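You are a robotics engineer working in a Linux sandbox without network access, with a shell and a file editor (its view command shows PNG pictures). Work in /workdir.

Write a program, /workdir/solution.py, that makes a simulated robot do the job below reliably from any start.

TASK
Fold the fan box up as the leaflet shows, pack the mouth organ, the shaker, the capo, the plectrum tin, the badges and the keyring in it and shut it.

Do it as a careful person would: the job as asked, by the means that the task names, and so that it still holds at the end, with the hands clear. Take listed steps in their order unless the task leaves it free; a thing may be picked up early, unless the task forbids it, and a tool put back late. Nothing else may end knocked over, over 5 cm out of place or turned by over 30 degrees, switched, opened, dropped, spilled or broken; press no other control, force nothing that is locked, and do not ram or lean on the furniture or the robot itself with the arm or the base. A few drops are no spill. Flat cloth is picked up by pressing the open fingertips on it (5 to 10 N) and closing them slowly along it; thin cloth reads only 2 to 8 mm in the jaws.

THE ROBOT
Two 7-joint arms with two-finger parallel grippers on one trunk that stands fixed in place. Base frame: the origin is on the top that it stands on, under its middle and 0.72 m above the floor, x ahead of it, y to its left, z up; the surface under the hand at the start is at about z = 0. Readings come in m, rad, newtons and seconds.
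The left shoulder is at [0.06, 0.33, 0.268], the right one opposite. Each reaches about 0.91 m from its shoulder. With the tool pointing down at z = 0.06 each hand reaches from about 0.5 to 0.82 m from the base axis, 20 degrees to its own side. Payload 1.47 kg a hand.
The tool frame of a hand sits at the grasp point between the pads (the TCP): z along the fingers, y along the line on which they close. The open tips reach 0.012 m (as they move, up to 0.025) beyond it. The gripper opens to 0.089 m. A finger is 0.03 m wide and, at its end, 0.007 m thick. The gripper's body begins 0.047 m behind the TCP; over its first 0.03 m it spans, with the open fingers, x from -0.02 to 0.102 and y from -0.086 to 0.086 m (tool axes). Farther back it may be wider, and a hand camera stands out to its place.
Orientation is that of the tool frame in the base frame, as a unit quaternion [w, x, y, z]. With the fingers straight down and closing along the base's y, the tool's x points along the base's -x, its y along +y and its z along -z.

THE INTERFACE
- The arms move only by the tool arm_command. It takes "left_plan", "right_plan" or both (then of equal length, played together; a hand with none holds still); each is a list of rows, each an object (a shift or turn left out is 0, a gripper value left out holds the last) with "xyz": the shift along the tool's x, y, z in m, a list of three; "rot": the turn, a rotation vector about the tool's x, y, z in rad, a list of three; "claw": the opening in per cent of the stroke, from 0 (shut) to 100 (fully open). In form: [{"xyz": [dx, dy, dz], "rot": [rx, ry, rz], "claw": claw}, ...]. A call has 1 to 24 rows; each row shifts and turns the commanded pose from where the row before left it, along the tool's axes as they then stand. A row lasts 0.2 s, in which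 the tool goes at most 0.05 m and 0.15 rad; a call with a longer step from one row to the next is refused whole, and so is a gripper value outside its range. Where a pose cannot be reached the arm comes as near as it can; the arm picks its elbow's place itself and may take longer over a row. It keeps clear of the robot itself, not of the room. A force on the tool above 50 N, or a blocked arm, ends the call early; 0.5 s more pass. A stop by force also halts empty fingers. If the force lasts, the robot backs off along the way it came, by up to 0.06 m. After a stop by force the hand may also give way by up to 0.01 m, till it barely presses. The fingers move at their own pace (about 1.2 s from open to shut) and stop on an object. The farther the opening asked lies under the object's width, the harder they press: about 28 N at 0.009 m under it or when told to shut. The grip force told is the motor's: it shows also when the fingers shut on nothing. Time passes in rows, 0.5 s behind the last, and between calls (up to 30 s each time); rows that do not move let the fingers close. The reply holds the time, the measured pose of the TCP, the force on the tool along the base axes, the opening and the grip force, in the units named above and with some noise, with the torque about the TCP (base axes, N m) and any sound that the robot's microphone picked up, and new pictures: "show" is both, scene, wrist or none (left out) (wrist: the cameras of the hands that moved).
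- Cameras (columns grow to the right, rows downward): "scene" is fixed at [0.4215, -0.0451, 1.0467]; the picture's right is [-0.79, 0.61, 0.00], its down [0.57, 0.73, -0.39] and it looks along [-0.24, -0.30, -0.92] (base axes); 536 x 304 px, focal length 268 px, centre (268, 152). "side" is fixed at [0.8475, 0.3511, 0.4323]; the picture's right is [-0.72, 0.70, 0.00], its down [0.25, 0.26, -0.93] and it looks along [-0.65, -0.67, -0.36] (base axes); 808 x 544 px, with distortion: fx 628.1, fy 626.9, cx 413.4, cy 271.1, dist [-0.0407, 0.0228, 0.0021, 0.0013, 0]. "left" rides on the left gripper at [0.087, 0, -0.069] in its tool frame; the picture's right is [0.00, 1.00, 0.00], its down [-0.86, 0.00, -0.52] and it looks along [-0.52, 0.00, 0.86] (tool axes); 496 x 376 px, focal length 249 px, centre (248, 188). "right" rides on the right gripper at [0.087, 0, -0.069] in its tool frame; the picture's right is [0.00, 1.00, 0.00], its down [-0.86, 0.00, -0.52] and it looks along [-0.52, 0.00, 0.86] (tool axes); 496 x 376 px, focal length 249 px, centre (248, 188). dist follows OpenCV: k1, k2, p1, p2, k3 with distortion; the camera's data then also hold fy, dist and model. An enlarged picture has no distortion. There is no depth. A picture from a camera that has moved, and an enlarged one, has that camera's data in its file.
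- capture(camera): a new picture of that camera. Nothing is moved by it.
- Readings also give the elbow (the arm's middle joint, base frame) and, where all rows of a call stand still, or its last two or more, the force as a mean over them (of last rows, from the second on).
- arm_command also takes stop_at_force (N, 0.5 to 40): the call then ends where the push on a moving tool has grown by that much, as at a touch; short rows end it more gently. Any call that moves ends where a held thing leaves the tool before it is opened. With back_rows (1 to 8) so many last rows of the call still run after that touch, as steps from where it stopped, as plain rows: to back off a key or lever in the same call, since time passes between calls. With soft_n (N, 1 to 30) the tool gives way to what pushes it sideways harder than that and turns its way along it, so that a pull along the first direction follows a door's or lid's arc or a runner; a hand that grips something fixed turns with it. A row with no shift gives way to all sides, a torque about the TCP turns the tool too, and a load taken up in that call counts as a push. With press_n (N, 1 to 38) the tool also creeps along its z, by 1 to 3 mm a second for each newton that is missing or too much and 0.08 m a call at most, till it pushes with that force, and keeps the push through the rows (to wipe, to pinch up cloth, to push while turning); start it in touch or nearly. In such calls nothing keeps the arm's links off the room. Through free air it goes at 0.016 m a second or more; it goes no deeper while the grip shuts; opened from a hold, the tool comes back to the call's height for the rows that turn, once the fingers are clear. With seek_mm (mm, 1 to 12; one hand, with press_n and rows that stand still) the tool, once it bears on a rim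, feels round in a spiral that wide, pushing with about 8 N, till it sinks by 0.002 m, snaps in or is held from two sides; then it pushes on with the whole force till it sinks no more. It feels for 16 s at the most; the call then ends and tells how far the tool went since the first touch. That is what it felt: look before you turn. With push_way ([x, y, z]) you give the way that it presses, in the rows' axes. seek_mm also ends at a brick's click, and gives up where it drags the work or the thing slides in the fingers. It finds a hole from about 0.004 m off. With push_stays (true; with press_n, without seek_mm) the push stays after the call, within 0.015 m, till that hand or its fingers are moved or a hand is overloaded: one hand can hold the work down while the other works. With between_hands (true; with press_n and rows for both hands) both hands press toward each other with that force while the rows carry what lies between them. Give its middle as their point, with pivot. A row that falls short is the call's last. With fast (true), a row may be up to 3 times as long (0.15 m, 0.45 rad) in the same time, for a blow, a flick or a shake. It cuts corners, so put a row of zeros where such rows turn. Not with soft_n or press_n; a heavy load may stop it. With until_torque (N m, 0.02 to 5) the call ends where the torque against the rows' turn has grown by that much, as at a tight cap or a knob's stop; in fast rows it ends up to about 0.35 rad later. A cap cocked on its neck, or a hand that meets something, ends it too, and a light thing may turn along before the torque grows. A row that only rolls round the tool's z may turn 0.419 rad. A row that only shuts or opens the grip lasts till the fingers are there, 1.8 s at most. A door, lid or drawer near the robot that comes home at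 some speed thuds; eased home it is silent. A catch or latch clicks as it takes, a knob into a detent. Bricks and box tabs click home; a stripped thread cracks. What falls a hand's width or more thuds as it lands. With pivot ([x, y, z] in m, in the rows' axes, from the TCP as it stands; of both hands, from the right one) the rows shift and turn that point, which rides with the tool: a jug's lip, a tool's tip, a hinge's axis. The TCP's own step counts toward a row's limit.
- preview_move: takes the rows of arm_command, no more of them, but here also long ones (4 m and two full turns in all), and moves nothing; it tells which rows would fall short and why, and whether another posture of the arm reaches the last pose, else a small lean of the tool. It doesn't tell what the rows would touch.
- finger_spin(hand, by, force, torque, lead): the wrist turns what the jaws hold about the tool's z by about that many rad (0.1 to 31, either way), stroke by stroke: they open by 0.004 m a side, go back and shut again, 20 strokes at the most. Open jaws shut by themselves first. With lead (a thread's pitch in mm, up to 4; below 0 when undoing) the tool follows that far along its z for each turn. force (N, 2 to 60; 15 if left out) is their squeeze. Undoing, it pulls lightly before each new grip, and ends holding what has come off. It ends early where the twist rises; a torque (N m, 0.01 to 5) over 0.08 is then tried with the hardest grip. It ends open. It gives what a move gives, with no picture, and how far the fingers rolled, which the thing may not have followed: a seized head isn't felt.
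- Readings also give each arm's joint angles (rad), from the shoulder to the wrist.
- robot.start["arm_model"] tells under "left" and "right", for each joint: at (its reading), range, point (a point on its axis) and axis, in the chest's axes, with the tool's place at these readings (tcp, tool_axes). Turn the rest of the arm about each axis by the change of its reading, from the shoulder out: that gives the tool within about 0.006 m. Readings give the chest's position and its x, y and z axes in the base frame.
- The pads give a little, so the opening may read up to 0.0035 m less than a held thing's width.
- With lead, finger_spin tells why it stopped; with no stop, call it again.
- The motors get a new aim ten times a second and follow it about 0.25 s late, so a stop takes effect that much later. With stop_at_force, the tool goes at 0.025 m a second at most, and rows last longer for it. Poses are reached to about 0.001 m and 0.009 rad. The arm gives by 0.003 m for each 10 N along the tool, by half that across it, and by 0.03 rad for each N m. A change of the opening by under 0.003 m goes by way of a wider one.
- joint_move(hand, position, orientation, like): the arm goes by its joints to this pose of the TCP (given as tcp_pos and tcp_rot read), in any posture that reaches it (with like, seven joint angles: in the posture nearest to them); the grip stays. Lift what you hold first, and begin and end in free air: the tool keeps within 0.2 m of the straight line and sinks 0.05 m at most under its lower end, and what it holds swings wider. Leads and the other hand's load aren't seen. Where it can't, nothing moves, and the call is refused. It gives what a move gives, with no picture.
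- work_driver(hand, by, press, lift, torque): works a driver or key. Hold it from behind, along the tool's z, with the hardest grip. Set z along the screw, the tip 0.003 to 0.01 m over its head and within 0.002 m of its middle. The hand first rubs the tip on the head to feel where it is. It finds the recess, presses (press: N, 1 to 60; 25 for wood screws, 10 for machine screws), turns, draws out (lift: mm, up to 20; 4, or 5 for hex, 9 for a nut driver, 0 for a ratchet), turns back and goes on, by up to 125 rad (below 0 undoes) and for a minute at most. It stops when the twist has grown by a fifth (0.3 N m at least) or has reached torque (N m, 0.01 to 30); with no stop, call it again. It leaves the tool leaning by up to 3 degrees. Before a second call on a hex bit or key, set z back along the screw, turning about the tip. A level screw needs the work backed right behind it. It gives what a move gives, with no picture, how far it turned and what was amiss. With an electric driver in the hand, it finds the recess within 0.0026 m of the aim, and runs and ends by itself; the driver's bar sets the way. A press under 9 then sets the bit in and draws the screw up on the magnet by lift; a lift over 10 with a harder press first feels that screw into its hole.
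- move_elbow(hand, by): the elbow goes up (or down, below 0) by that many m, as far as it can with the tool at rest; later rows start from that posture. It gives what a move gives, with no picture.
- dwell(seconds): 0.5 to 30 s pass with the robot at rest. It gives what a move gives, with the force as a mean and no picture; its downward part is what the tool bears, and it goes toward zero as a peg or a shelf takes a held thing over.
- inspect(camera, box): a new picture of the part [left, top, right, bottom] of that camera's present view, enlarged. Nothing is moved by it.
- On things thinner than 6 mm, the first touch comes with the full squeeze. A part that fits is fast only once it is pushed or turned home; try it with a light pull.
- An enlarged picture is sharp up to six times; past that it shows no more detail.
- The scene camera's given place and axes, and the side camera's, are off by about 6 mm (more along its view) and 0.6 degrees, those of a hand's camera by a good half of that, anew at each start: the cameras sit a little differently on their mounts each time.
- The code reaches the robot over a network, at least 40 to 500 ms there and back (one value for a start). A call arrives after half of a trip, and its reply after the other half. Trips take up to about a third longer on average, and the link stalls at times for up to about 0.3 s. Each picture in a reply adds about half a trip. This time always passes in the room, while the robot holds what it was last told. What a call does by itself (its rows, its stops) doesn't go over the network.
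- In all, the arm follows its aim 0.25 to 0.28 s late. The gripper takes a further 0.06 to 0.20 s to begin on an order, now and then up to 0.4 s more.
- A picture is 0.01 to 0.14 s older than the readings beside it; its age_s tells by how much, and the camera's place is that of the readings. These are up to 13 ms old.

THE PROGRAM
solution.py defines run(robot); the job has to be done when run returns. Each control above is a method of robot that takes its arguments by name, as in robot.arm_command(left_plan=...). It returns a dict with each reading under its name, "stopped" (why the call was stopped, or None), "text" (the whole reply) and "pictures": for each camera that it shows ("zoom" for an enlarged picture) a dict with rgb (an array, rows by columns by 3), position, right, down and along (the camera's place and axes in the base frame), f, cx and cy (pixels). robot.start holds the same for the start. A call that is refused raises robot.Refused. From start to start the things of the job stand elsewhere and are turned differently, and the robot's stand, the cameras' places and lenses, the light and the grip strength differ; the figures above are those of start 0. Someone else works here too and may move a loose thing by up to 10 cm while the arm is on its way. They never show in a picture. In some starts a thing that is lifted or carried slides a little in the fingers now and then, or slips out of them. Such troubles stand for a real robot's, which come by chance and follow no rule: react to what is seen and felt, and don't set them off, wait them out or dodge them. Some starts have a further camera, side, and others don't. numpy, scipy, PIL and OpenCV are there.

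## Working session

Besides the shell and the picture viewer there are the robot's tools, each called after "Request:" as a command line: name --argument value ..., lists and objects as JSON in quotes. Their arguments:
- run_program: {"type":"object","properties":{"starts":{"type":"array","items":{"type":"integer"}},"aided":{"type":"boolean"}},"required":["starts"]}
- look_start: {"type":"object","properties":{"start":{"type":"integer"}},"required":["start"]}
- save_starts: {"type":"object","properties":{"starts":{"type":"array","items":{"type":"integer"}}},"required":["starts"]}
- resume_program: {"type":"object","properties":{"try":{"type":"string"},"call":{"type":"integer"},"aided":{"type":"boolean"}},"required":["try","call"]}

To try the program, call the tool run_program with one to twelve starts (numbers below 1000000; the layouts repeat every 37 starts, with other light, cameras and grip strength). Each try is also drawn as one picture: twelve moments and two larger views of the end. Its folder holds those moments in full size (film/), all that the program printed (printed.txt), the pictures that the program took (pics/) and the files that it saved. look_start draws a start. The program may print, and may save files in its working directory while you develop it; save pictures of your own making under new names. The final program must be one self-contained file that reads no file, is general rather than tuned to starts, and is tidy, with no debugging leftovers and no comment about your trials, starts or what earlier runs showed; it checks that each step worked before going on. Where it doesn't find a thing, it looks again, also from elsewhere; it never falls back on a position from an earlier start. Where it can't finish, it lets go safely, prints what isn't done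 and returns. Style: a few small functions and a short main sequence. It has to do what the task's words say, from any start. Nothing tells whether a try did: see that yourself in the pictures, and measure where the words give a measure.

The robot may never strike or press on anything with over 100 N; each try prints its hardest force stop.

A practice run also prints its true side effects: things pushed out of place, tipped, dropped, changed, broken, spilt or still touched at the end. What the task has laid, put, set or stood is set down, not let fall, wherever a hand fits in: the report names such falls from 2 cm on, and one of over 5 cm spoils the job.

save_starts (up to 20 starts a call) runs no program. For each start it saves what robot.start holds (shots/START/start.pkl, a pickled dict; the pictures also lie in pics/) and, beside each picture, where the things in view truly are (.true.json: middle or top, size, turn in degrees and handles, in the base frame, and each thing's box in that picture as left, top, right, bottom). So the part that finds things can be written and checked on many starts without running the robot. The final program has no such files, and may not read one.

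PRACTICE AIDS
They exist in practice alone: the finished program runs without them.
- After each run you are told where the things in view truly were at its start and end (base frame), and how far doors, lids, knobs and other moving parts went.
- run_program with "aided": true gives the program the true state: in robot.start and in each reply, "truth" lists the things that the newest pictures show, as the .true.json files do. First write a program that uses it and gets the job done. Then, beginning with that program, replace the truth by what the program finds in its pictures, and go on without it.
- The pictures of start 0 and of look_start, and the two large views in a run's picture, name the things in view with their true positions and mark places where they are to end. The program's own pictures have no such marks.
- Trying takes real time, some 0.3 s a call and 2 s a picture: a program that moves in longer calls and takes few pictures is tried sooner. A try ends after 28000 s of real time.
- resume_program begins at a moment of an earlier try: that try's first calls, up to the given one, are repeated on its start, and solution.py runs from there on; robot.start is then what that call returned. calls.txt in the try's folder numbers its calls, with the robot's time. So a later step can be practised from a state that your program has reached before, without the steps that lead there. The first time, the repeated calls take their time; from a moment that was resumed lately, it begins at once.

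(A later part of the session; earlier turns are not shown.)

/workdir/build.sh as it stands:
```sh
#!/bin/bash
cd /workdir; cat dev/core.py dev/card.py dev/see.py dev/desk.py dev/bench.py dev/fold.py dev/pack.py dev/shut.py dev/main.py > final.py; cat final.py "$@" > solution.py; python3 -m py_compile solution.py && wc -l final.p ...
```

```bash
cd /workdir && mkdir -p keep/068 && cp dev/{core,card,see,desk,bench,fold,pack,shut,main,trace}.py keep/068/ && ./build.sh dev/trace.py && sed -n 1,620p final.py
```

```text
1694 final.py
"""Folds the fan box as its leaflet shows, packs the six gifts in it and shuts it.

The hand cameras fit a jointed model of the box to its edges before and after every step. One hand holds
the card down while the other folds, and the box is slid to where both arms have room for the next step.
"""
import re
from collections import namedtuple
from contextlib import contextmanager, suppress
from copy import copy
from functools import partial
from itertools import product

import cv2
import numpy as np
from scipy.optimize import least_squares
from scipy.spatial.distance import cdist
from scipy.spatial.transform import Rotation

HANDS = ('left', 'right')
X, Y, Z = np.eye(3)
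OPEN = 0.0888
Pose = namedtuple('Pose', 'p R o')


class Trouble(Exception):
    """A step that could not be done."""


# ---------------------------------------------------------------- geometry

def unit(v):
    return np.asarray(v, float) / np.linalg.norm(v)


def turn(axis, degrees):
    return Rotation.from_rotvec(unit(axis) * np.radians(degrees)).as_matrix()


def rotvec(R):
    return Rotation.from_matrix(R).as_rotvec()


def sin(degrees):
    return np.sin(np.radians(degrees))


def cos(degrees):
    return np.cos(np.radians(degrees))


def down(camera_side, lean_to=X, lean=0):
    """Fingers down, the hand camera on the given side, the hand leaning toward lean_to."""
    R = np.column_stack([unit(camera_side), np.cross(-Z, unit(camera_side)), -Z])
    return turn(np.cross(Z, lean_to), lean) @ R


def tip(o):
    """How far the fingertips reach beyond the TCP at opening o."""
    return np.sqrt(0.055 ** 2 - (o / 2 - 0.009) ** 2) - 0.02974


def tips_at(point, R, o=0.0, pad=None):
    """The pose with the lowest fingertip corner at the point's height. The middle between the
    tips lies over the point or, with pad, the gripping edge of the finger on that side."""
    side = 0 if pad is None else np.sign(R[:, 1] @ pad)
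    p = point - R @ [0, side * o / 2, tip(o)]
    p[2] = point[2] - (R[2, 2] * tip(o) - abs(R[2, 0]) * 0.014 - abs(R[2, 1]) * (o / 2 + 0.006))
    return Pose(p, R, o)


def lower_tip(pose):
    return pose.p + pose.R @ [0, -np.sign(pose.R[2, 1]) * pose.o / 2, tip(pose.o)]


def tilt(pose):
    return 1 + pose.R[2, 2]


def moved(pose, by):
    return pose._replace(p=pose.p + by)


def lifted(pose, z=0.15):
    """The pose drawn back along the fingers to a height at which the hand travels."""
    return pose._replace(p=pose.p + pose.R[:, 2] * max(0, z - pose.p[2]) / pose.R[2, 2])


class Frame:
    """A place and a turn on the desk."""

    def __init__(self, x, y, yaw):
        self.c, self.yaw, self.R = np.array([x, y, 0.0]), yaw, turn(Z, yaw)

    def point(self, p):
        return np.asarray(p) @ self.R.T + self.c

    def local(self, p):
        return (np.asarray(p) - self.c) @ self.R

    def pose(self, pose):
        return Pose(self.point(pose.p), self.R @ pose.R, pose.o)

    def toward(self, goal, count):
        """Frames on the way from this one to the goal, both included."""
        turned = (goal.yaw - self.yaw + 180) % 360 - 180
        return [Frame(*(self.c + (goal.c - self.c) * t)[:2], self.yaw + turned * t) for t in np.linspace(0, 1, count)]


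# ---------------------------------------------------------------- arm model

class ArmModel:
    """Kinematics of one arm and balls that enclose it, for many postures at once."""

    def __init__(self, start, hand):
        model, chest = start['arm_model'][hand], np.array(start['chest position'])
        self.q0, (self.low, self.high) = np.array(model['at']), np.array(model['range']).T
        self.points, self.axes = np.array(model['point']) + chest, np.array([unit(a) for a in model['axis']])
        self.tcp, self.R0 = np.array(model['tcp']) + chest, np.array(model['tool_axes']).T
        self.cross = np.array([np.cross(a, np.eye(3)).T for a in self.axes])
        self.foot = self.points[0] * [1, 1, 0]

    def forward(self, q):
        R, t = np.tile(np.eye(3), (len(q), 1, 1)), np.zeros((len(q), 3))
        points, axes = [], []
        for point, axis, K, a in zip(self.points, self.axes, self.cross, (q - self.q0).T[:, :, None, None]):
            points.append(R @ point + t)
            axes.append(R @ axis)
            R = R @ (np.eye(3) + np.sin(a) * K + (1 - np.cos(a)) * (K @ K))
            t = points[-1] - R @ point
        return R @ self.tcp + t, R @ self.R0, np.stack(points, 1), np.stack(axes, 1)

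    def natural(self, p, R):
        """Elbow-up postures near the given poses, from which to solve."""
        wrist = p - 0.2 * R[:, :, 2] - self.foot
        q = np.tile([0, 0.2, 0, 2.0, 0, 0.9, 0], (len(p), 1))
        q[:, 0] = np.sign(self.axes[0, 2]) * np.arctan2(wrist[:, 1], wrist[:, 0])
        _, now, _, axes = self.forward(q)
        d = now.transpose(0, 2, 1) @ R
        q[:, 6] = np.arctan2(d[:, 1, 0] - d[:, 0, 1], d[:, 0, 0] + d[:, 1, 1]) * np.sign(axes[0, 6] @ now[0, :, 2])
        return np.clip(q, self.low, self.high)

    def solve(self, p, R, q, rounds):
        """Postures for the poses, and how much room each has to its limits (below 0: not reached)."""
        for _ in range(rounds):
            x, now, points, axes = self.forward(q)
            d = R @ now.transpose(0, 2, 1)
            w = (d - d.transpose(0, 2, 1))[:, [2, 0, 1], [1, 2, 0]]
            twice_sin = np.linalg.norm(w, axis=1) + 1e-12
            error = np.hstack([p - x, 0.3 * w * (np.arctan2(twice_sin, np.trace(d, 0, 1, 2) - 1) / twice_sin)[:, None]])
            size = np.linalg.norm(error, axis=1, keepdims=True)
            J = np.concatenate([np.cross(axes, x[:, None] - points), 0.3 * axes], 2)
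            JJ = J.transpose(0, 2, 1) @ J
            step = J @ np.linalg.solve(JJ + 1e-4 * np.eye(6), (error * np.minimum(1, 0.15 / (size + 1e-9)))[..., None])
            q = np.clip(q + step[..., 0], self.low, self.high)
        to_limit = np.minimum(q - self.low, self.high - q).min(1)
        room = np.minimum(0.2 * (to_limit - 0.04), np.sqrt(np.linalg.eigvalsh(JJ)[:, 0].clip(0)) - 0.025)
        return q, np.where(size[:, 0] < 0.001, room, -0.02 - size[:, 0])

    def balls(self, q, o):
        """Centres and radii; those of the hand come first."""
        x, R, points, _ = self.forward(q)
        local = np.tile(HAND[:, :3], (len(q), 1, 1))
        local[:, :4, 1] += np.outer(o, [0.5, -0.5, 0.37, -0.37])
        shoulder, elbow, wrist = points[:, 1], points[:, 3], points[:, 5]
        arm = [wrist + (elbow - wrist) * t for t in (0, 0.25, 0.5, 0.75, 1)]
        arm += [elbow + (shoulder - elbow) * t for t in (0.33, 0.67)]
        centres = np.concatenate([x[:, None] + local @ R.transpose(0, 2, 1), np.stack(arm, 1)], 1)
        return centres, np.r_[HAND[:, 3], 0.07, 0.065, 0.06, 0.07, 0.085, 0.08, 0.08]

    def column(self, shoulder):
        return np.array([[*self.foot[:2], z, r] for z, r in ((0.02, 0.065), (0.08, 0.06), (0.14, 0.06), (0.2, 0.07), (0.27, shoulder))])


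HAND = np.array([[0, 0.005, 0, 0.018], [0, -0.005, 0, 0.018], [0, 0.03, -0.05, 0.025], [0, -0.03, -0.05, 0.025],
                 [0, 0.022, -0.08, 0.035], [0, -0.022, -0.08, 0.035], [0.087, 0, -0.069, 0.026], [-0.045, 0, -0.1, 0.026],
                 [0, 0, -0.125, 0.048], [0, 0, -0.17, 0.047], [0, 0, -0.215, 0.048], [0, 0, -0.26, 0.052]])
MAST = np.array([[0, 0, 0.03, 0.06], [0, 0, 0.08, 0.055], [0.05, 0, 0.11, 0.035]]
                + [[0.03 - 0.2 * (z - 0.12), 0, z, 0.028] for z in np.arange(0.15, 0.8, 0.04)])


def gap(centres, radii, others, other_radii):
    """The least distance between the others and each set of balls (the last axis but one of centres)."""
    d = (cdist(centres.reshape(-1, 3), others.reshape(-1, 3)) - other_radii).min(1)
    return (d.reshape(centres.shape[:-1]) - radii).min(-1)


Plan = namedtuple('Plan', 'hand index q room')
DETOURS = np.array(sorted(([a, b, 0, c, 0, 0, 0] for a in (0, -0.3, 0.3, -0.7, 0.7) for b in (0, -0.3, -0.7) for c in (0, -0.4, 0.4)),
                          key=np.linalg.norm))


class Planner:
    """Chooses among ways of doing a move the one that leaves the arms most room."""

    def __init__(self, start):
        self.arms = {hand: ArmModel(start, hand) for hand in HANDS}
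        self.things = np.zeros((0, 4))

    @staticmethod
    def worth(room):
        """The first millimetres of room count most; beyond a finger's width, more counts little."""
        return 3 * np.minimum(room, 0.012) + np.minimum(room, 0.035) + 0.02 * room

    def clearance(self, hand, q, o):
        """How far the arm in these postures stays from the robot's fixed parts, from things and from what may
        stand on the desk behind the robot; also its balls."""
        arm, n = self.arms[hand], len(HAND) + 1
        fixed, own = np.vstack([MAST, self.arms[other_hand(hand)].column(0.133), self.things]), arm.column(0.095)
        centres, radii = arm.balls(q, o)
        behind = (np.linalg.norm((centres[..., ::2] - (-0.12, 0.27)).clip(0), axis=2) - radii).min(1)
        gaps = gap(centres, radii, fixed[:, :3], fixed[:, 3]), gap(centres[:, :n], radii[:n], own[:, :3], own[:, 3]), behind
        return np.min(gaps, 0), centres, radii

    def rate(self, hand, paths):
        """For equally long lists of poses: first postures, room, and the balls along each."""
        arm, count = self.arms[hand], len(paths[0])
        p, R, o = (np.array(v) for v in zip(*(pose for path in paths for pose in path)))
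        first, _ = arm.solve(p[::count], R[::count], arm.natural(p[::count], R[::count]), 12)
        q, room = arm.solve(p, R, np.repeat(first, count, 0), 10)
        clear, centres, radii = self.clearance(hand, q, o)
        return first, np.minimum(room, clear).reshape(-1, count).min(1), centres.reshape(len(paths), count, -1, 3), radii

    def alone(self, paths, costs=0.0, hands=HANDS):
        best = []
        for hand in hands:
            q, room, _, _ = self.rate(hand, paths)
            score = self.worth(room) - costs
            best.append((score.max(), Plan(hand, score.argmax(), q[score.argmax()], room[score.argmax()])))
        return max(best, key=lambda b: b[0])[1]

    def together(self, work, hold, costs=0.0, shared=1):
        """The best working path for one hand with a holding path for the other; costs[work, hold].
        The holding hand is in the last shared poses of its path during the work. Stretched arms give way
        under load, so a long reach counts as little room."""
        best, costs = [], costs + np.zeros((len(work), len(hold)))
        for hand in HANDS:
            (qw, room_w, balls_w, radii), (qh, room_h, balls_h, _) = self.rate(hand, work), self.rate(other_hand(hand), hold)
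            reach_w, reach_h = (np.linalg.norm(balls[:, -1, 0, :2] - self.arms[h].foot[:2], axis=1)
                                for balls, h in ((balls_w, hand), (balls_h, other_hand(hand))))
            room = np.minimum.outer(np.minimum(room_w, 0.32 - reach_w / 2), np.minimum(room_h, 0.32 - reach_h / 2))
            for i in np.flatnonzero(room.max(1) > 0):
                j = (room[i] > 0) & (costs[i] < 1)
                between = gap(balls_h[j, -shared:], radii, balls_w[i], np.tile(radii, balls_w.shape[1]))
                room[i, j] = np.minimum(room[i, j], between.min(1))
            room[costs >= 1] = -1
            score = self.worth(room) - costs
            i, j = np.unravel_index(score.argmax(), score.shape)
            best.append((score[i, j], Plan(hand, i, qw[i], room[i, j]), Plan(other_hand(hand), j, qh[j], room[i, j])))
        return max(best, key=lambda b: b[0])[1:]


def other_hand(hand):
    return HANDS[hand == 'left']


# ---------------------------------------------------------------- moving

class Arms:
    """Moves the hands through poses in the base frame and keeps the newest readings."""

    def __init__(self, robot):
        self.robot, self.reading, self.planner = robot, robot.start, Planner(robot.start)
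        self.aim = {hand: self.pose(hand) for hand in HANDS}
        self.height, self.parked, self.heard = 0.15, set(), []

    def call(self, control, **arguments):
        try:
            reply = getattr(self.robot, control)(**arguments)
        except self.robot.Refused as refusal:
            raise Trouble('%s was refused (%s)' % (control, refusal))
        if 'left_tcp_pos' in reply:
            self.reading = reply
        self.heard += re.findall(r'\w+', ' '.join(re.findall(r'heard: (.*)', reply['text'])))
        return reply

    def pose(self, hand):
        w, x, y, z = self.reading[hand + '_tcp_rot']
        return Pose(np.array(self.reading[hand + '_tcp_pos']), Rotation.from_quat([x, y, z, w]).as_matrix(),
                    self.reading[hand + '_opening'])

    def force(self, hand):
        return np.array(self.reading.get(hand + '_mean force', self.reading[hand + '_wrist_force']))

    def joints(self, hand):
        return np.array(self.reading[hand + '_joint angles'])

    def balls(self, hand):
        centres, radii = self.planner.arms[hand].balls(self.joints(hand)[None], [self.pose(hand).o])
        return np.c_[centres[0], radii]

    def to_shoulder(self, hand):
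        return unit((self.planner.arms[hand].foot - self.aim[hand].p) * [1, 1, 0])

    def rows(self, hand, poses, step, rest):
        rows, ends, now = [], [], self.aim[hand]
        for pose in poses:
            w = rotvec(now.R.T @ pose.R)
            n = max(1, int(np.ceil(max(np.linalg.norm(pose.p - now.p) / step, np.linalg.norm(w) / 0.13) - 1e-6)))
            part, shift = Rotation.from_rotvec(w / n).as_matrix(), (pose.p - now.p) / n
            for _ in range(n):
                rows.append({'xyz': (now.R.T @ shift).tolist(), 'rot': (w / n).tolist()})
                if pose.o is not None and pose.o != now.o:
                    rows[-1]['claw'] = float(np.clip(100 * pose.o / OPEN, 0, 100))
                now = Pose(now.p + shift, now.R @ part, now.o if pose.o is None else pose.o)
                ends.append(now)
        return rows + [{'xyz': [0, 0, 0]}] * rest, ends + [now] * rest

    def move(self, hand, poses, step=0.03, rest=0, carrying=False, **options):
        """Goes through the poses; returns why it stopped early, if it did."""
        self.parked.discard(hand)
        other, (rows, ends) = other_hand(hand), self.rows(hand, [poses] if isinstance(poses, Pose) else poses, step, rest)
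        while rows:
            holding = self.force(other)[2]
            reply = self.call('arm_command', **{hand + '_plan': rows[:24]}, **options)
            self.aim[hand], why = ends[:24][-1], reply['stopped']
            if not why and 'short by' not in reply['text']:
                rows, ends = rows[24:], ends[24:]
                continue
            self.aim[hand] = self.pose(hand)._replace(o=None)
            if carrying or 'left the tool' not in (why or ''):
                return why or 'fell short'
            if holding > 8 and reply[other + '_wrist_force'][2] < holding / 3 + 2:
                self.hold_again(other)
            row = re.search(r'row (\d+)', why)
            rows, ends = self.rows(hand, ends[int(row.group(1)) - 1 if row else len(ends[:24]) - 1:], step, 0)

    def hold_again(self, hand):
        """A stop makes both hands give way; this takes one back to where it pressed."""
        pressing, self.aim[hand] = self.aim[hand], self.pose(hand)._replace(o=self.aim[hand].o)
        self.go(hand, pressing, step=0.0025, rest=1)

    def go(self, hand, poses, **options):
        """A move that has to reach its end."""
        why = self.move(hand, poses, **options)
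        if why:
            raise Trouble('the %s hand was stopped (%s)' % (hand, why))

    def shift(self, hand, by, **options):
        self.go(hand, moved(self.aim[hand], by), **options)

    def lower(self, hand, pose):
        """Comes down to the pose, feeling for anything that may be in the way."""
        self.go(hand, lifted(pose, self.height - 0.04))
        self.go(hand, pose, stop_at_force=8)

    def settle(self, hand, pose):
        """Goes to a pose in free air and takes up the small error with which it is reached."""
        self.go(hand, pose, rest=3)
        self.aim[hand] = self.pose(hand)._replace(o=self.aim[hand].o)

    def follow(self, hand, poses, along):
        """Goes from pose to pose and makes up for how far the arm gives in the direction along."""
        lag = 0.0
        for pose in poses:
            self.go(hand, moved(pose, lag * along), step=0.01, rest=2)
            lag = np.clip(lag + along @ (pose.p - self.pose(hand).p), -0.012, 0.012)
            if np.linalg.norm(self.force(hand)) > 28:
                raise Trouble('the card jams under the %s hand' % hand)

    def press(self, hand, pose, push):
        """Sets the fingertips down at the pose and leaves them pushing with the force push."""
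        self.settle(hand, lifted(pose, pose.p[2] + 0.008))
        idle, give = self.force(hand), pose.R @ np.diag([0.0002, 0.0002, 0.0003]) @ pose.R.T
        self.go(hand, [pose, moved(pose, 0.7 * give @ push - self.to_shoulder(hand) * push[2] * 0.0001)], step=0.0025, rest=2)
        for _ in range(10):
            missing = push + self.force(hand) - idle
            if np.linalg.norm(missing) < 2.5 - 0.08 * push[2]:
                return
            self.shift(hand, np.clip(give @ missing, -0.005, 0.005), step=0.0025, rest=2)
        raise Trouble('the %s hand finds no hold on the card' % hand)

    def grip(self, hand, o):
        self.call('arm_command', **{hand + '_plan': [{'claw': float(np.clip(100 * o / OPEN, 0, 100))}]})
        self.aim[hand] = self.aim[hand]._replace(o=o)
        return self.reading[hand + '_opening']

    def shut(self, hand):
        if self.grip(hand, 0) > 0.002:
            raise Trouble('the %s hand has caught the card' % hand)

    @contextmanager
    def pinching(self, hand, release):
        """Holds the card between the fingers and lets go again, come what may."""
        try:
            if self.grip(hand, 0) < 0.0012:
                raise Trouble('the %s hand missed the card' % hand)
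            yield
        finally:
            self.grip(hand, release)

    def rise(self, hand):
        """Lets go and draws the hand back along its fingers, or else straight up, to the height of travel."""
        if self.reading[hand + '_finger_force'] > 5 and self.pose(hand).o > 0.002:
            self.grip(hand, self.pose(hand).o + 0.012)
        if self.aim[hand].p[2] < self.height - 0.012 and self.move(hand, lifted(self.aim[hand], self.height), step=0.04):
            self.move(hand, moved(self.aim[hand], max(0, self.height - self.aim[hand].p[2]) * Z))

    def route(self, hand, q):
        """Postures through which the arm gets to q, above the box and clear of the other arm; none if there is no way."""
        arm, now, other = self.planner.arms[hand], self.joints(hand), self.balls(other_hand(hand))
        vias = np.clip((now + q) / 2 + DETOURS, arm.low, arm.high)
        ways = np.vstack([np.linspace(now, vias, 12), np.linspace(vias, q, 12)]).reshape(-1, 7)
        clear, centres, radii = self.planner.clearance(hand, ways, np.full(len(ways), self.pose(hand).o))
        over_box = (centres[..., 2] - radii)[:, :len(HAND)].min(1) - self.height + 0.07
        gaps = np.array([gap(centres, radii, other[:, :3], other[:, 3]), clear + 0.01, over_box]).reshape(3, -1, len(vias))
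        needed = np.minimum(gaps[:, [0, -1], :1].min(1) - 0.003, 0.015)
        for k in np.flatnonzero((gaps.min(1) > needed).all(0)):
            return [vias[k], q] if k else [q]
        return []

    def swing(self, hand, pose, q):
        """By the joints, through free air, to the pose in the posture q."""
        route = self.route(hand, q)
        if not route:
            raise Trouble('the %s arm finds no way' % hand)
        self.parked.discard(hand)
        for like in route:
            p, R = pose[:2] if like is q else (v[0] for v in self.planner.arms[hand].forward(like[None])[:2])
            x, y, z, w = Rotation.from_matrix(R).as_quat().tolist()
            why = self.call('joint_move', hand=hand, position=p.tolist(), orientation=[w, x, y, z], like=like.tolist())['stopped']
            self.aim[hand] = self.pose(hand)._replace(o=None) if why else Pose(p, R, self.aim[hand].o)
            if why:
                raise Trouble('the %s hand was stopped (%s)' % (hand, why))

    def park(self, hand):
        if hand not in self.parked:
            side = 1 if hand == 'left' else -1
            arm, p = self.planner.arms[hand], np.array([[0.33, side * 0.48, 0.36]])
            R = down(turn(Z, side * 27) @ X)[None]
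            like, _ = arm.solve(p, R, arm.natural(p, R), 14)
            self.rise(hand)
            like[0, 6] = self.joints(hand)[6].clip(-2.8, 2.8)
            self.swing(hand, Pose(p[0], arm.forward(like)[1][0], None), like[0])
            self.parked.add(hand)

    def travel(self, hand, pose, q, other_holds=False):
        """Brings the hand to a pose in free air, in a posture like q and with the pose's opening."""
        (q,), _ = self.planner.arms[hand].solve(pose.p[None], pose.R[None], q[None], 4)
        other = self.balls(other_hand(hand))
        self.rise(hand)
        taken = gap(*self.planner.arms[hand].balls(q[None], [OPEN]), other[:, :3], other[:, 3]) < 0.015
        if not other_holds and (taken or not self.route(hand, q)):
            self.park(other_hand(hand))
        self.swing(hand, pose, q)
        if pose.o is not None and pose.o != self.aim[hand].o:
            self.grip(hand, pose.o)

    def over(self, plan, pose, other_holds=False):
        self.travel(plan.hand, lifted(pose, self.height), plan.q, other_holds)


# ---------------------------------------------------------------- the box

CARD = 0.003
Panel = namedtuple('Panel', 'parent hinge out corners')


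def blank():
    """The panels of the flat box; x runs to its right and y from the floor to the lid."""
    def panel(parent, corners):
        corners = np.c_[np.array(corners), np.zeros(len(corners))]
        out = unit(np.cross(Z, corners[-1] - corners[0]))
        return Panel(parent, (corners[0] + corners[-1]) / 2, out * np.sign(out @ (corners[1] - corners[0])), corners)

    def strip(parent, near, far, half, far_half=None):
        return panel(parent, [(half, near), (far_half or half, far), (-(far_half or half), far), (-half, near)])
    panels = {'floor': strip(None, -0.0915, 0.0915, 0.0965), 'front wall': strip('floor', -0.0915, -0.1425, 0.0965),
              'rim': strip('front wall', -0.1425, -0.149, 0.092), 'inner wall': strip('rim', -0.149, -0.197, 0.092),
              'back wall': strip('floor', 0.0915, 0.1425, 0.0965), 'lid': strip('back wall', 0.1425, 0.3156, 0.0925),
              'flap': strip('lid', 0.3156, 0.358, 0.087, 0.076)}
    side = np.array([(0.0965, -0.088), (0.1475, -0.088), (0.1475, 0.088), (0.0965, 0.088)])
    ear = np.array([(0.145, 0.088), (0.145, 0.126), (0.1355, 0.1465), (0.0995, 0.1465), (0.0995, 0.088)])
    wing = np.array([(0.0925, 0.1495), (0.113, 0.16), (0.124, 0.175), (0.135, 0.196), (0.135, 0.292), (0.0925, 0.3085)])
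    for name, sx in (('right', 1), ('left', -1)):
        panels[name + ' side'] = panel('floor', side * (sx, 1))
        panels[name + ' front ear'] = panel(name + ' side', ear * (sx, -1))
        panels[name + ' back ear'] = panel(name + ' side', ear * (sx, 1))
        panels[name + ' wing'] = panel('lid', wing * (sx, 1))
    return panels


def borders(corners):
    """The two ends and the outward normal of each edge of a convex panel."""
    ends = np.roll(corners, -1, 0)
    normals = np.array([unit(np.cross(Z, d)) for d in ends - corners])
    return corners, ends, normals * np.sign(np.sum(normals * (corners - corners.mean(0)), 1))[:, None]


def edge_marks(spacing=0.008):
    """Points along the edges of all flat panels, the outward normals there, and their panels' numbers."""
    marks = [(a + (b - a) * t, normal, k) for k, edges in enumerate(BORDERS) for a, b, normal in zip(*edges)
             for count in [int(np.linalg.norm(b - a) / spacing)] for t in (np.arange(count) + 0.5) / max(count, 1)]
    return [np.array(column) for column in zip(*marks)]


def face_marks(spacing=0.015):
    """Points all over the flat panels, and their panels' numbers."""
    points = grid(np.arange(-0.141, 0.15, spacing), np.arange(-0.19, 0.36, spacing)).reshape(-1, 3)
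    panel, index = np.nonzero([on_panel(points, k) for k in range(len(PANELS))])
    return points[index], panel


def on_panel(points, k):
    corners, _, normals = BORDERS[k]
    return (points @ normals.T < np.sum(corners * normals, 1)).all(-1)


def hangs_on(name, others):
    return name is not None and (name in others or hangs_on(PANELS[name].parent, others))


def grid(xs, ys, z=0.0):
    return np.stack(np.broadcast_arrays(xs[:, None], ys[None], z), -1)


PANELS = blank()
NAMES = list(PANELS)
BORDERS = [borders(panel.corners) for panel in PANELS.values()]
EDGES, NORMALS, EDGE_PANEL = edge_marks()
ON_CREASE = np.any([on_panel(EDGES + 0.001 * NORMALS, k) for k in range(len(PANELS))], 0)
FACES, FACE_PANEL = face_marks()
LOCKED = {'front wall': 90, 'rim': 85, 'inner wall': 95, 'right side': 90, 'left side': 90, 'right front ear': 90, 'left front ear': 90}


class Box(Frame):
    """Where the box stands, and by how many degrees each panel is folded."""

    def __init__(self, x, y, yaw, angles=None):
        super().__init__(x, y, yaw)
        self.angles = angles or dict.fromkeys(NAMES, 0.0)
        creases = Rotation.from_rotvec([np.cross(p.out, Z) * np.radians(self.angles[n]) for n, p in PANELS.items()])
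        placed = {None: (self.R, self.c + Z * CARD / 2)}
        for (name, panel), crease in zip(PANELS.items(), creases.as_matrix()):
            R, t = placed[panel.parent]
            placed[name] = R @ crease, t + R @ (panel.hinge - crease @ panel.hinge)
        self.turns, self.shifts = (np.array(v) for v in zip(*(placed[name] for name in NAMES)))

    def __getitem__(self, name):
        return self.angles[name]

    def rolled(self):
        """Whether the front wall stands, as it does only with the inner wall rolled over the ears."""
        return self['front wall'] > 82

    def at(self, frame):
        return Box(*frame.c[:2], frame.yaw, self.angles)

    def folded(self, angles):
        return Box(*self.c[:2], self.yaw, {**self.angles, **angles})

    def placed(self, points, panels):
        """Where points of the flat blank have come to."""
        return np.einsum('nij,nj->ni', self.turns[panels], points) + self.shifts[panels]

    def points(self):
        return np.vstack([self.placed(FACES, FACE_PANEL), self.placed(EDGES, EDGE_PANEL)])

    def face_hit(self, eye, rays):
        """The number of the panel whose face each ray meets first; -1 for a cut edge or no card."""
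        first, depth = np.full(len(rays), -1), np.full(len(rays), np.inf)
        for k, (R, t) in enumerate(zip(self.turns, self.shifts)):
            start, along = (eye - t) @ R, rays @ R
            for side, result in ((1, k), (-1, -1)):
                s = (side * np.sign(start[2]) * CARD / 2 - start[2]) / (along[:, 2] + 1e-12)
                hit = on_panel(start + s[:, None] * along, k) & (s > 0) & (s < depth)
                first[hit], depth[hit] = result, s[hit]
        return first


# ---------------------------------------------------------------- seeing the box

CELL = 0.005
DESK = grid(np.arange(-0.25, 0.75, CELL), np.arange(-0.9, 0.9, CELL))
Lens = namedtuple('Lens', 'mount cast')


class View:
    """A hand camera's picture. Colours are logarithms, so that their differences hold in shadow."""

    def __init__(self, picture, lens, balls):
        self.picture, self.lens = picture, lens
        self.f, self.centre = picture['f'], np.array([picture['cx'], picture['cy']]) - 0.5
        self.colour = np.log(picture['rgb'].astype(np.float32) + 4)
        self.teal = np.clip(self.colour[..., 1] - self.colour[..., 0], -0.15, 0.45) / 0.6
        height, width = self.teal.shape
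        rays = self.rays(grid(np.arange(0, height, 4), np.arange(0, width, 4))[..., 1::-1])
        offsets = balls[:, :3] - self.camera()[0]
        tangent = np.sum(offsets ** 2, 1) - balls[:, 3] ** 2
        hidden = (rays @ offsets[tangent > 0].T > np.sqrt(tangent[tangent > 0])).any(-1)
        hidden[-5:] = True
        self.clear = cv2.resize((~hidden).astype(np.float32), (width, height))

    def camera(self):
        """Its place and axes, corrected by the shift and the turn found for its mount."""
        axes = np.array([self.picture[name] for name in ('right', 'down', 'along')])
        return self.picture['position'] + self.lens.mount[:3] @ axes, Rotation.from_rotvec(self.lens.mount[3:]).as_matrix() @ axes

    def project(self, points):
        eye, axes = self.camera()
        local = (points - eye) @ axes.T
        return self.centre + self.f * local[..., :2] / np.maximum(local[..., 2:], 1e-3)

    def rays(self, pixels):
        rays = np.concatenate([(pixels - self.centre) / self.f, np.ones_like(pixels[..., :1])], -1) @ self.camera()[1]
        return rays / np.linalg.norm(rays, axis=-1, keepdims=True)

    def sees(self, pixels):
        return sample(self.clear, pixels) > 0.99


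def sample(image, pixels):
    """The image at rows of pixels; zero outside it."""
    return cv2.remap(image, np.clip(pixels, -9, 9999).astype(np.float32), None, cv2.INTER_LINEAR)


def seen_edges(view, box, reach):
    """The edge marks at which the view ought to show teal ending, and where within reach pixels it does.
    Gives the marks, their panels, their pixels and normals in the picture, the offsets and the contrasts."""
    eye, _ = view.camera()
    facing = np.sign(np.sum((eye - box.shifts) * box.turns[:, :, 2], 1))
```

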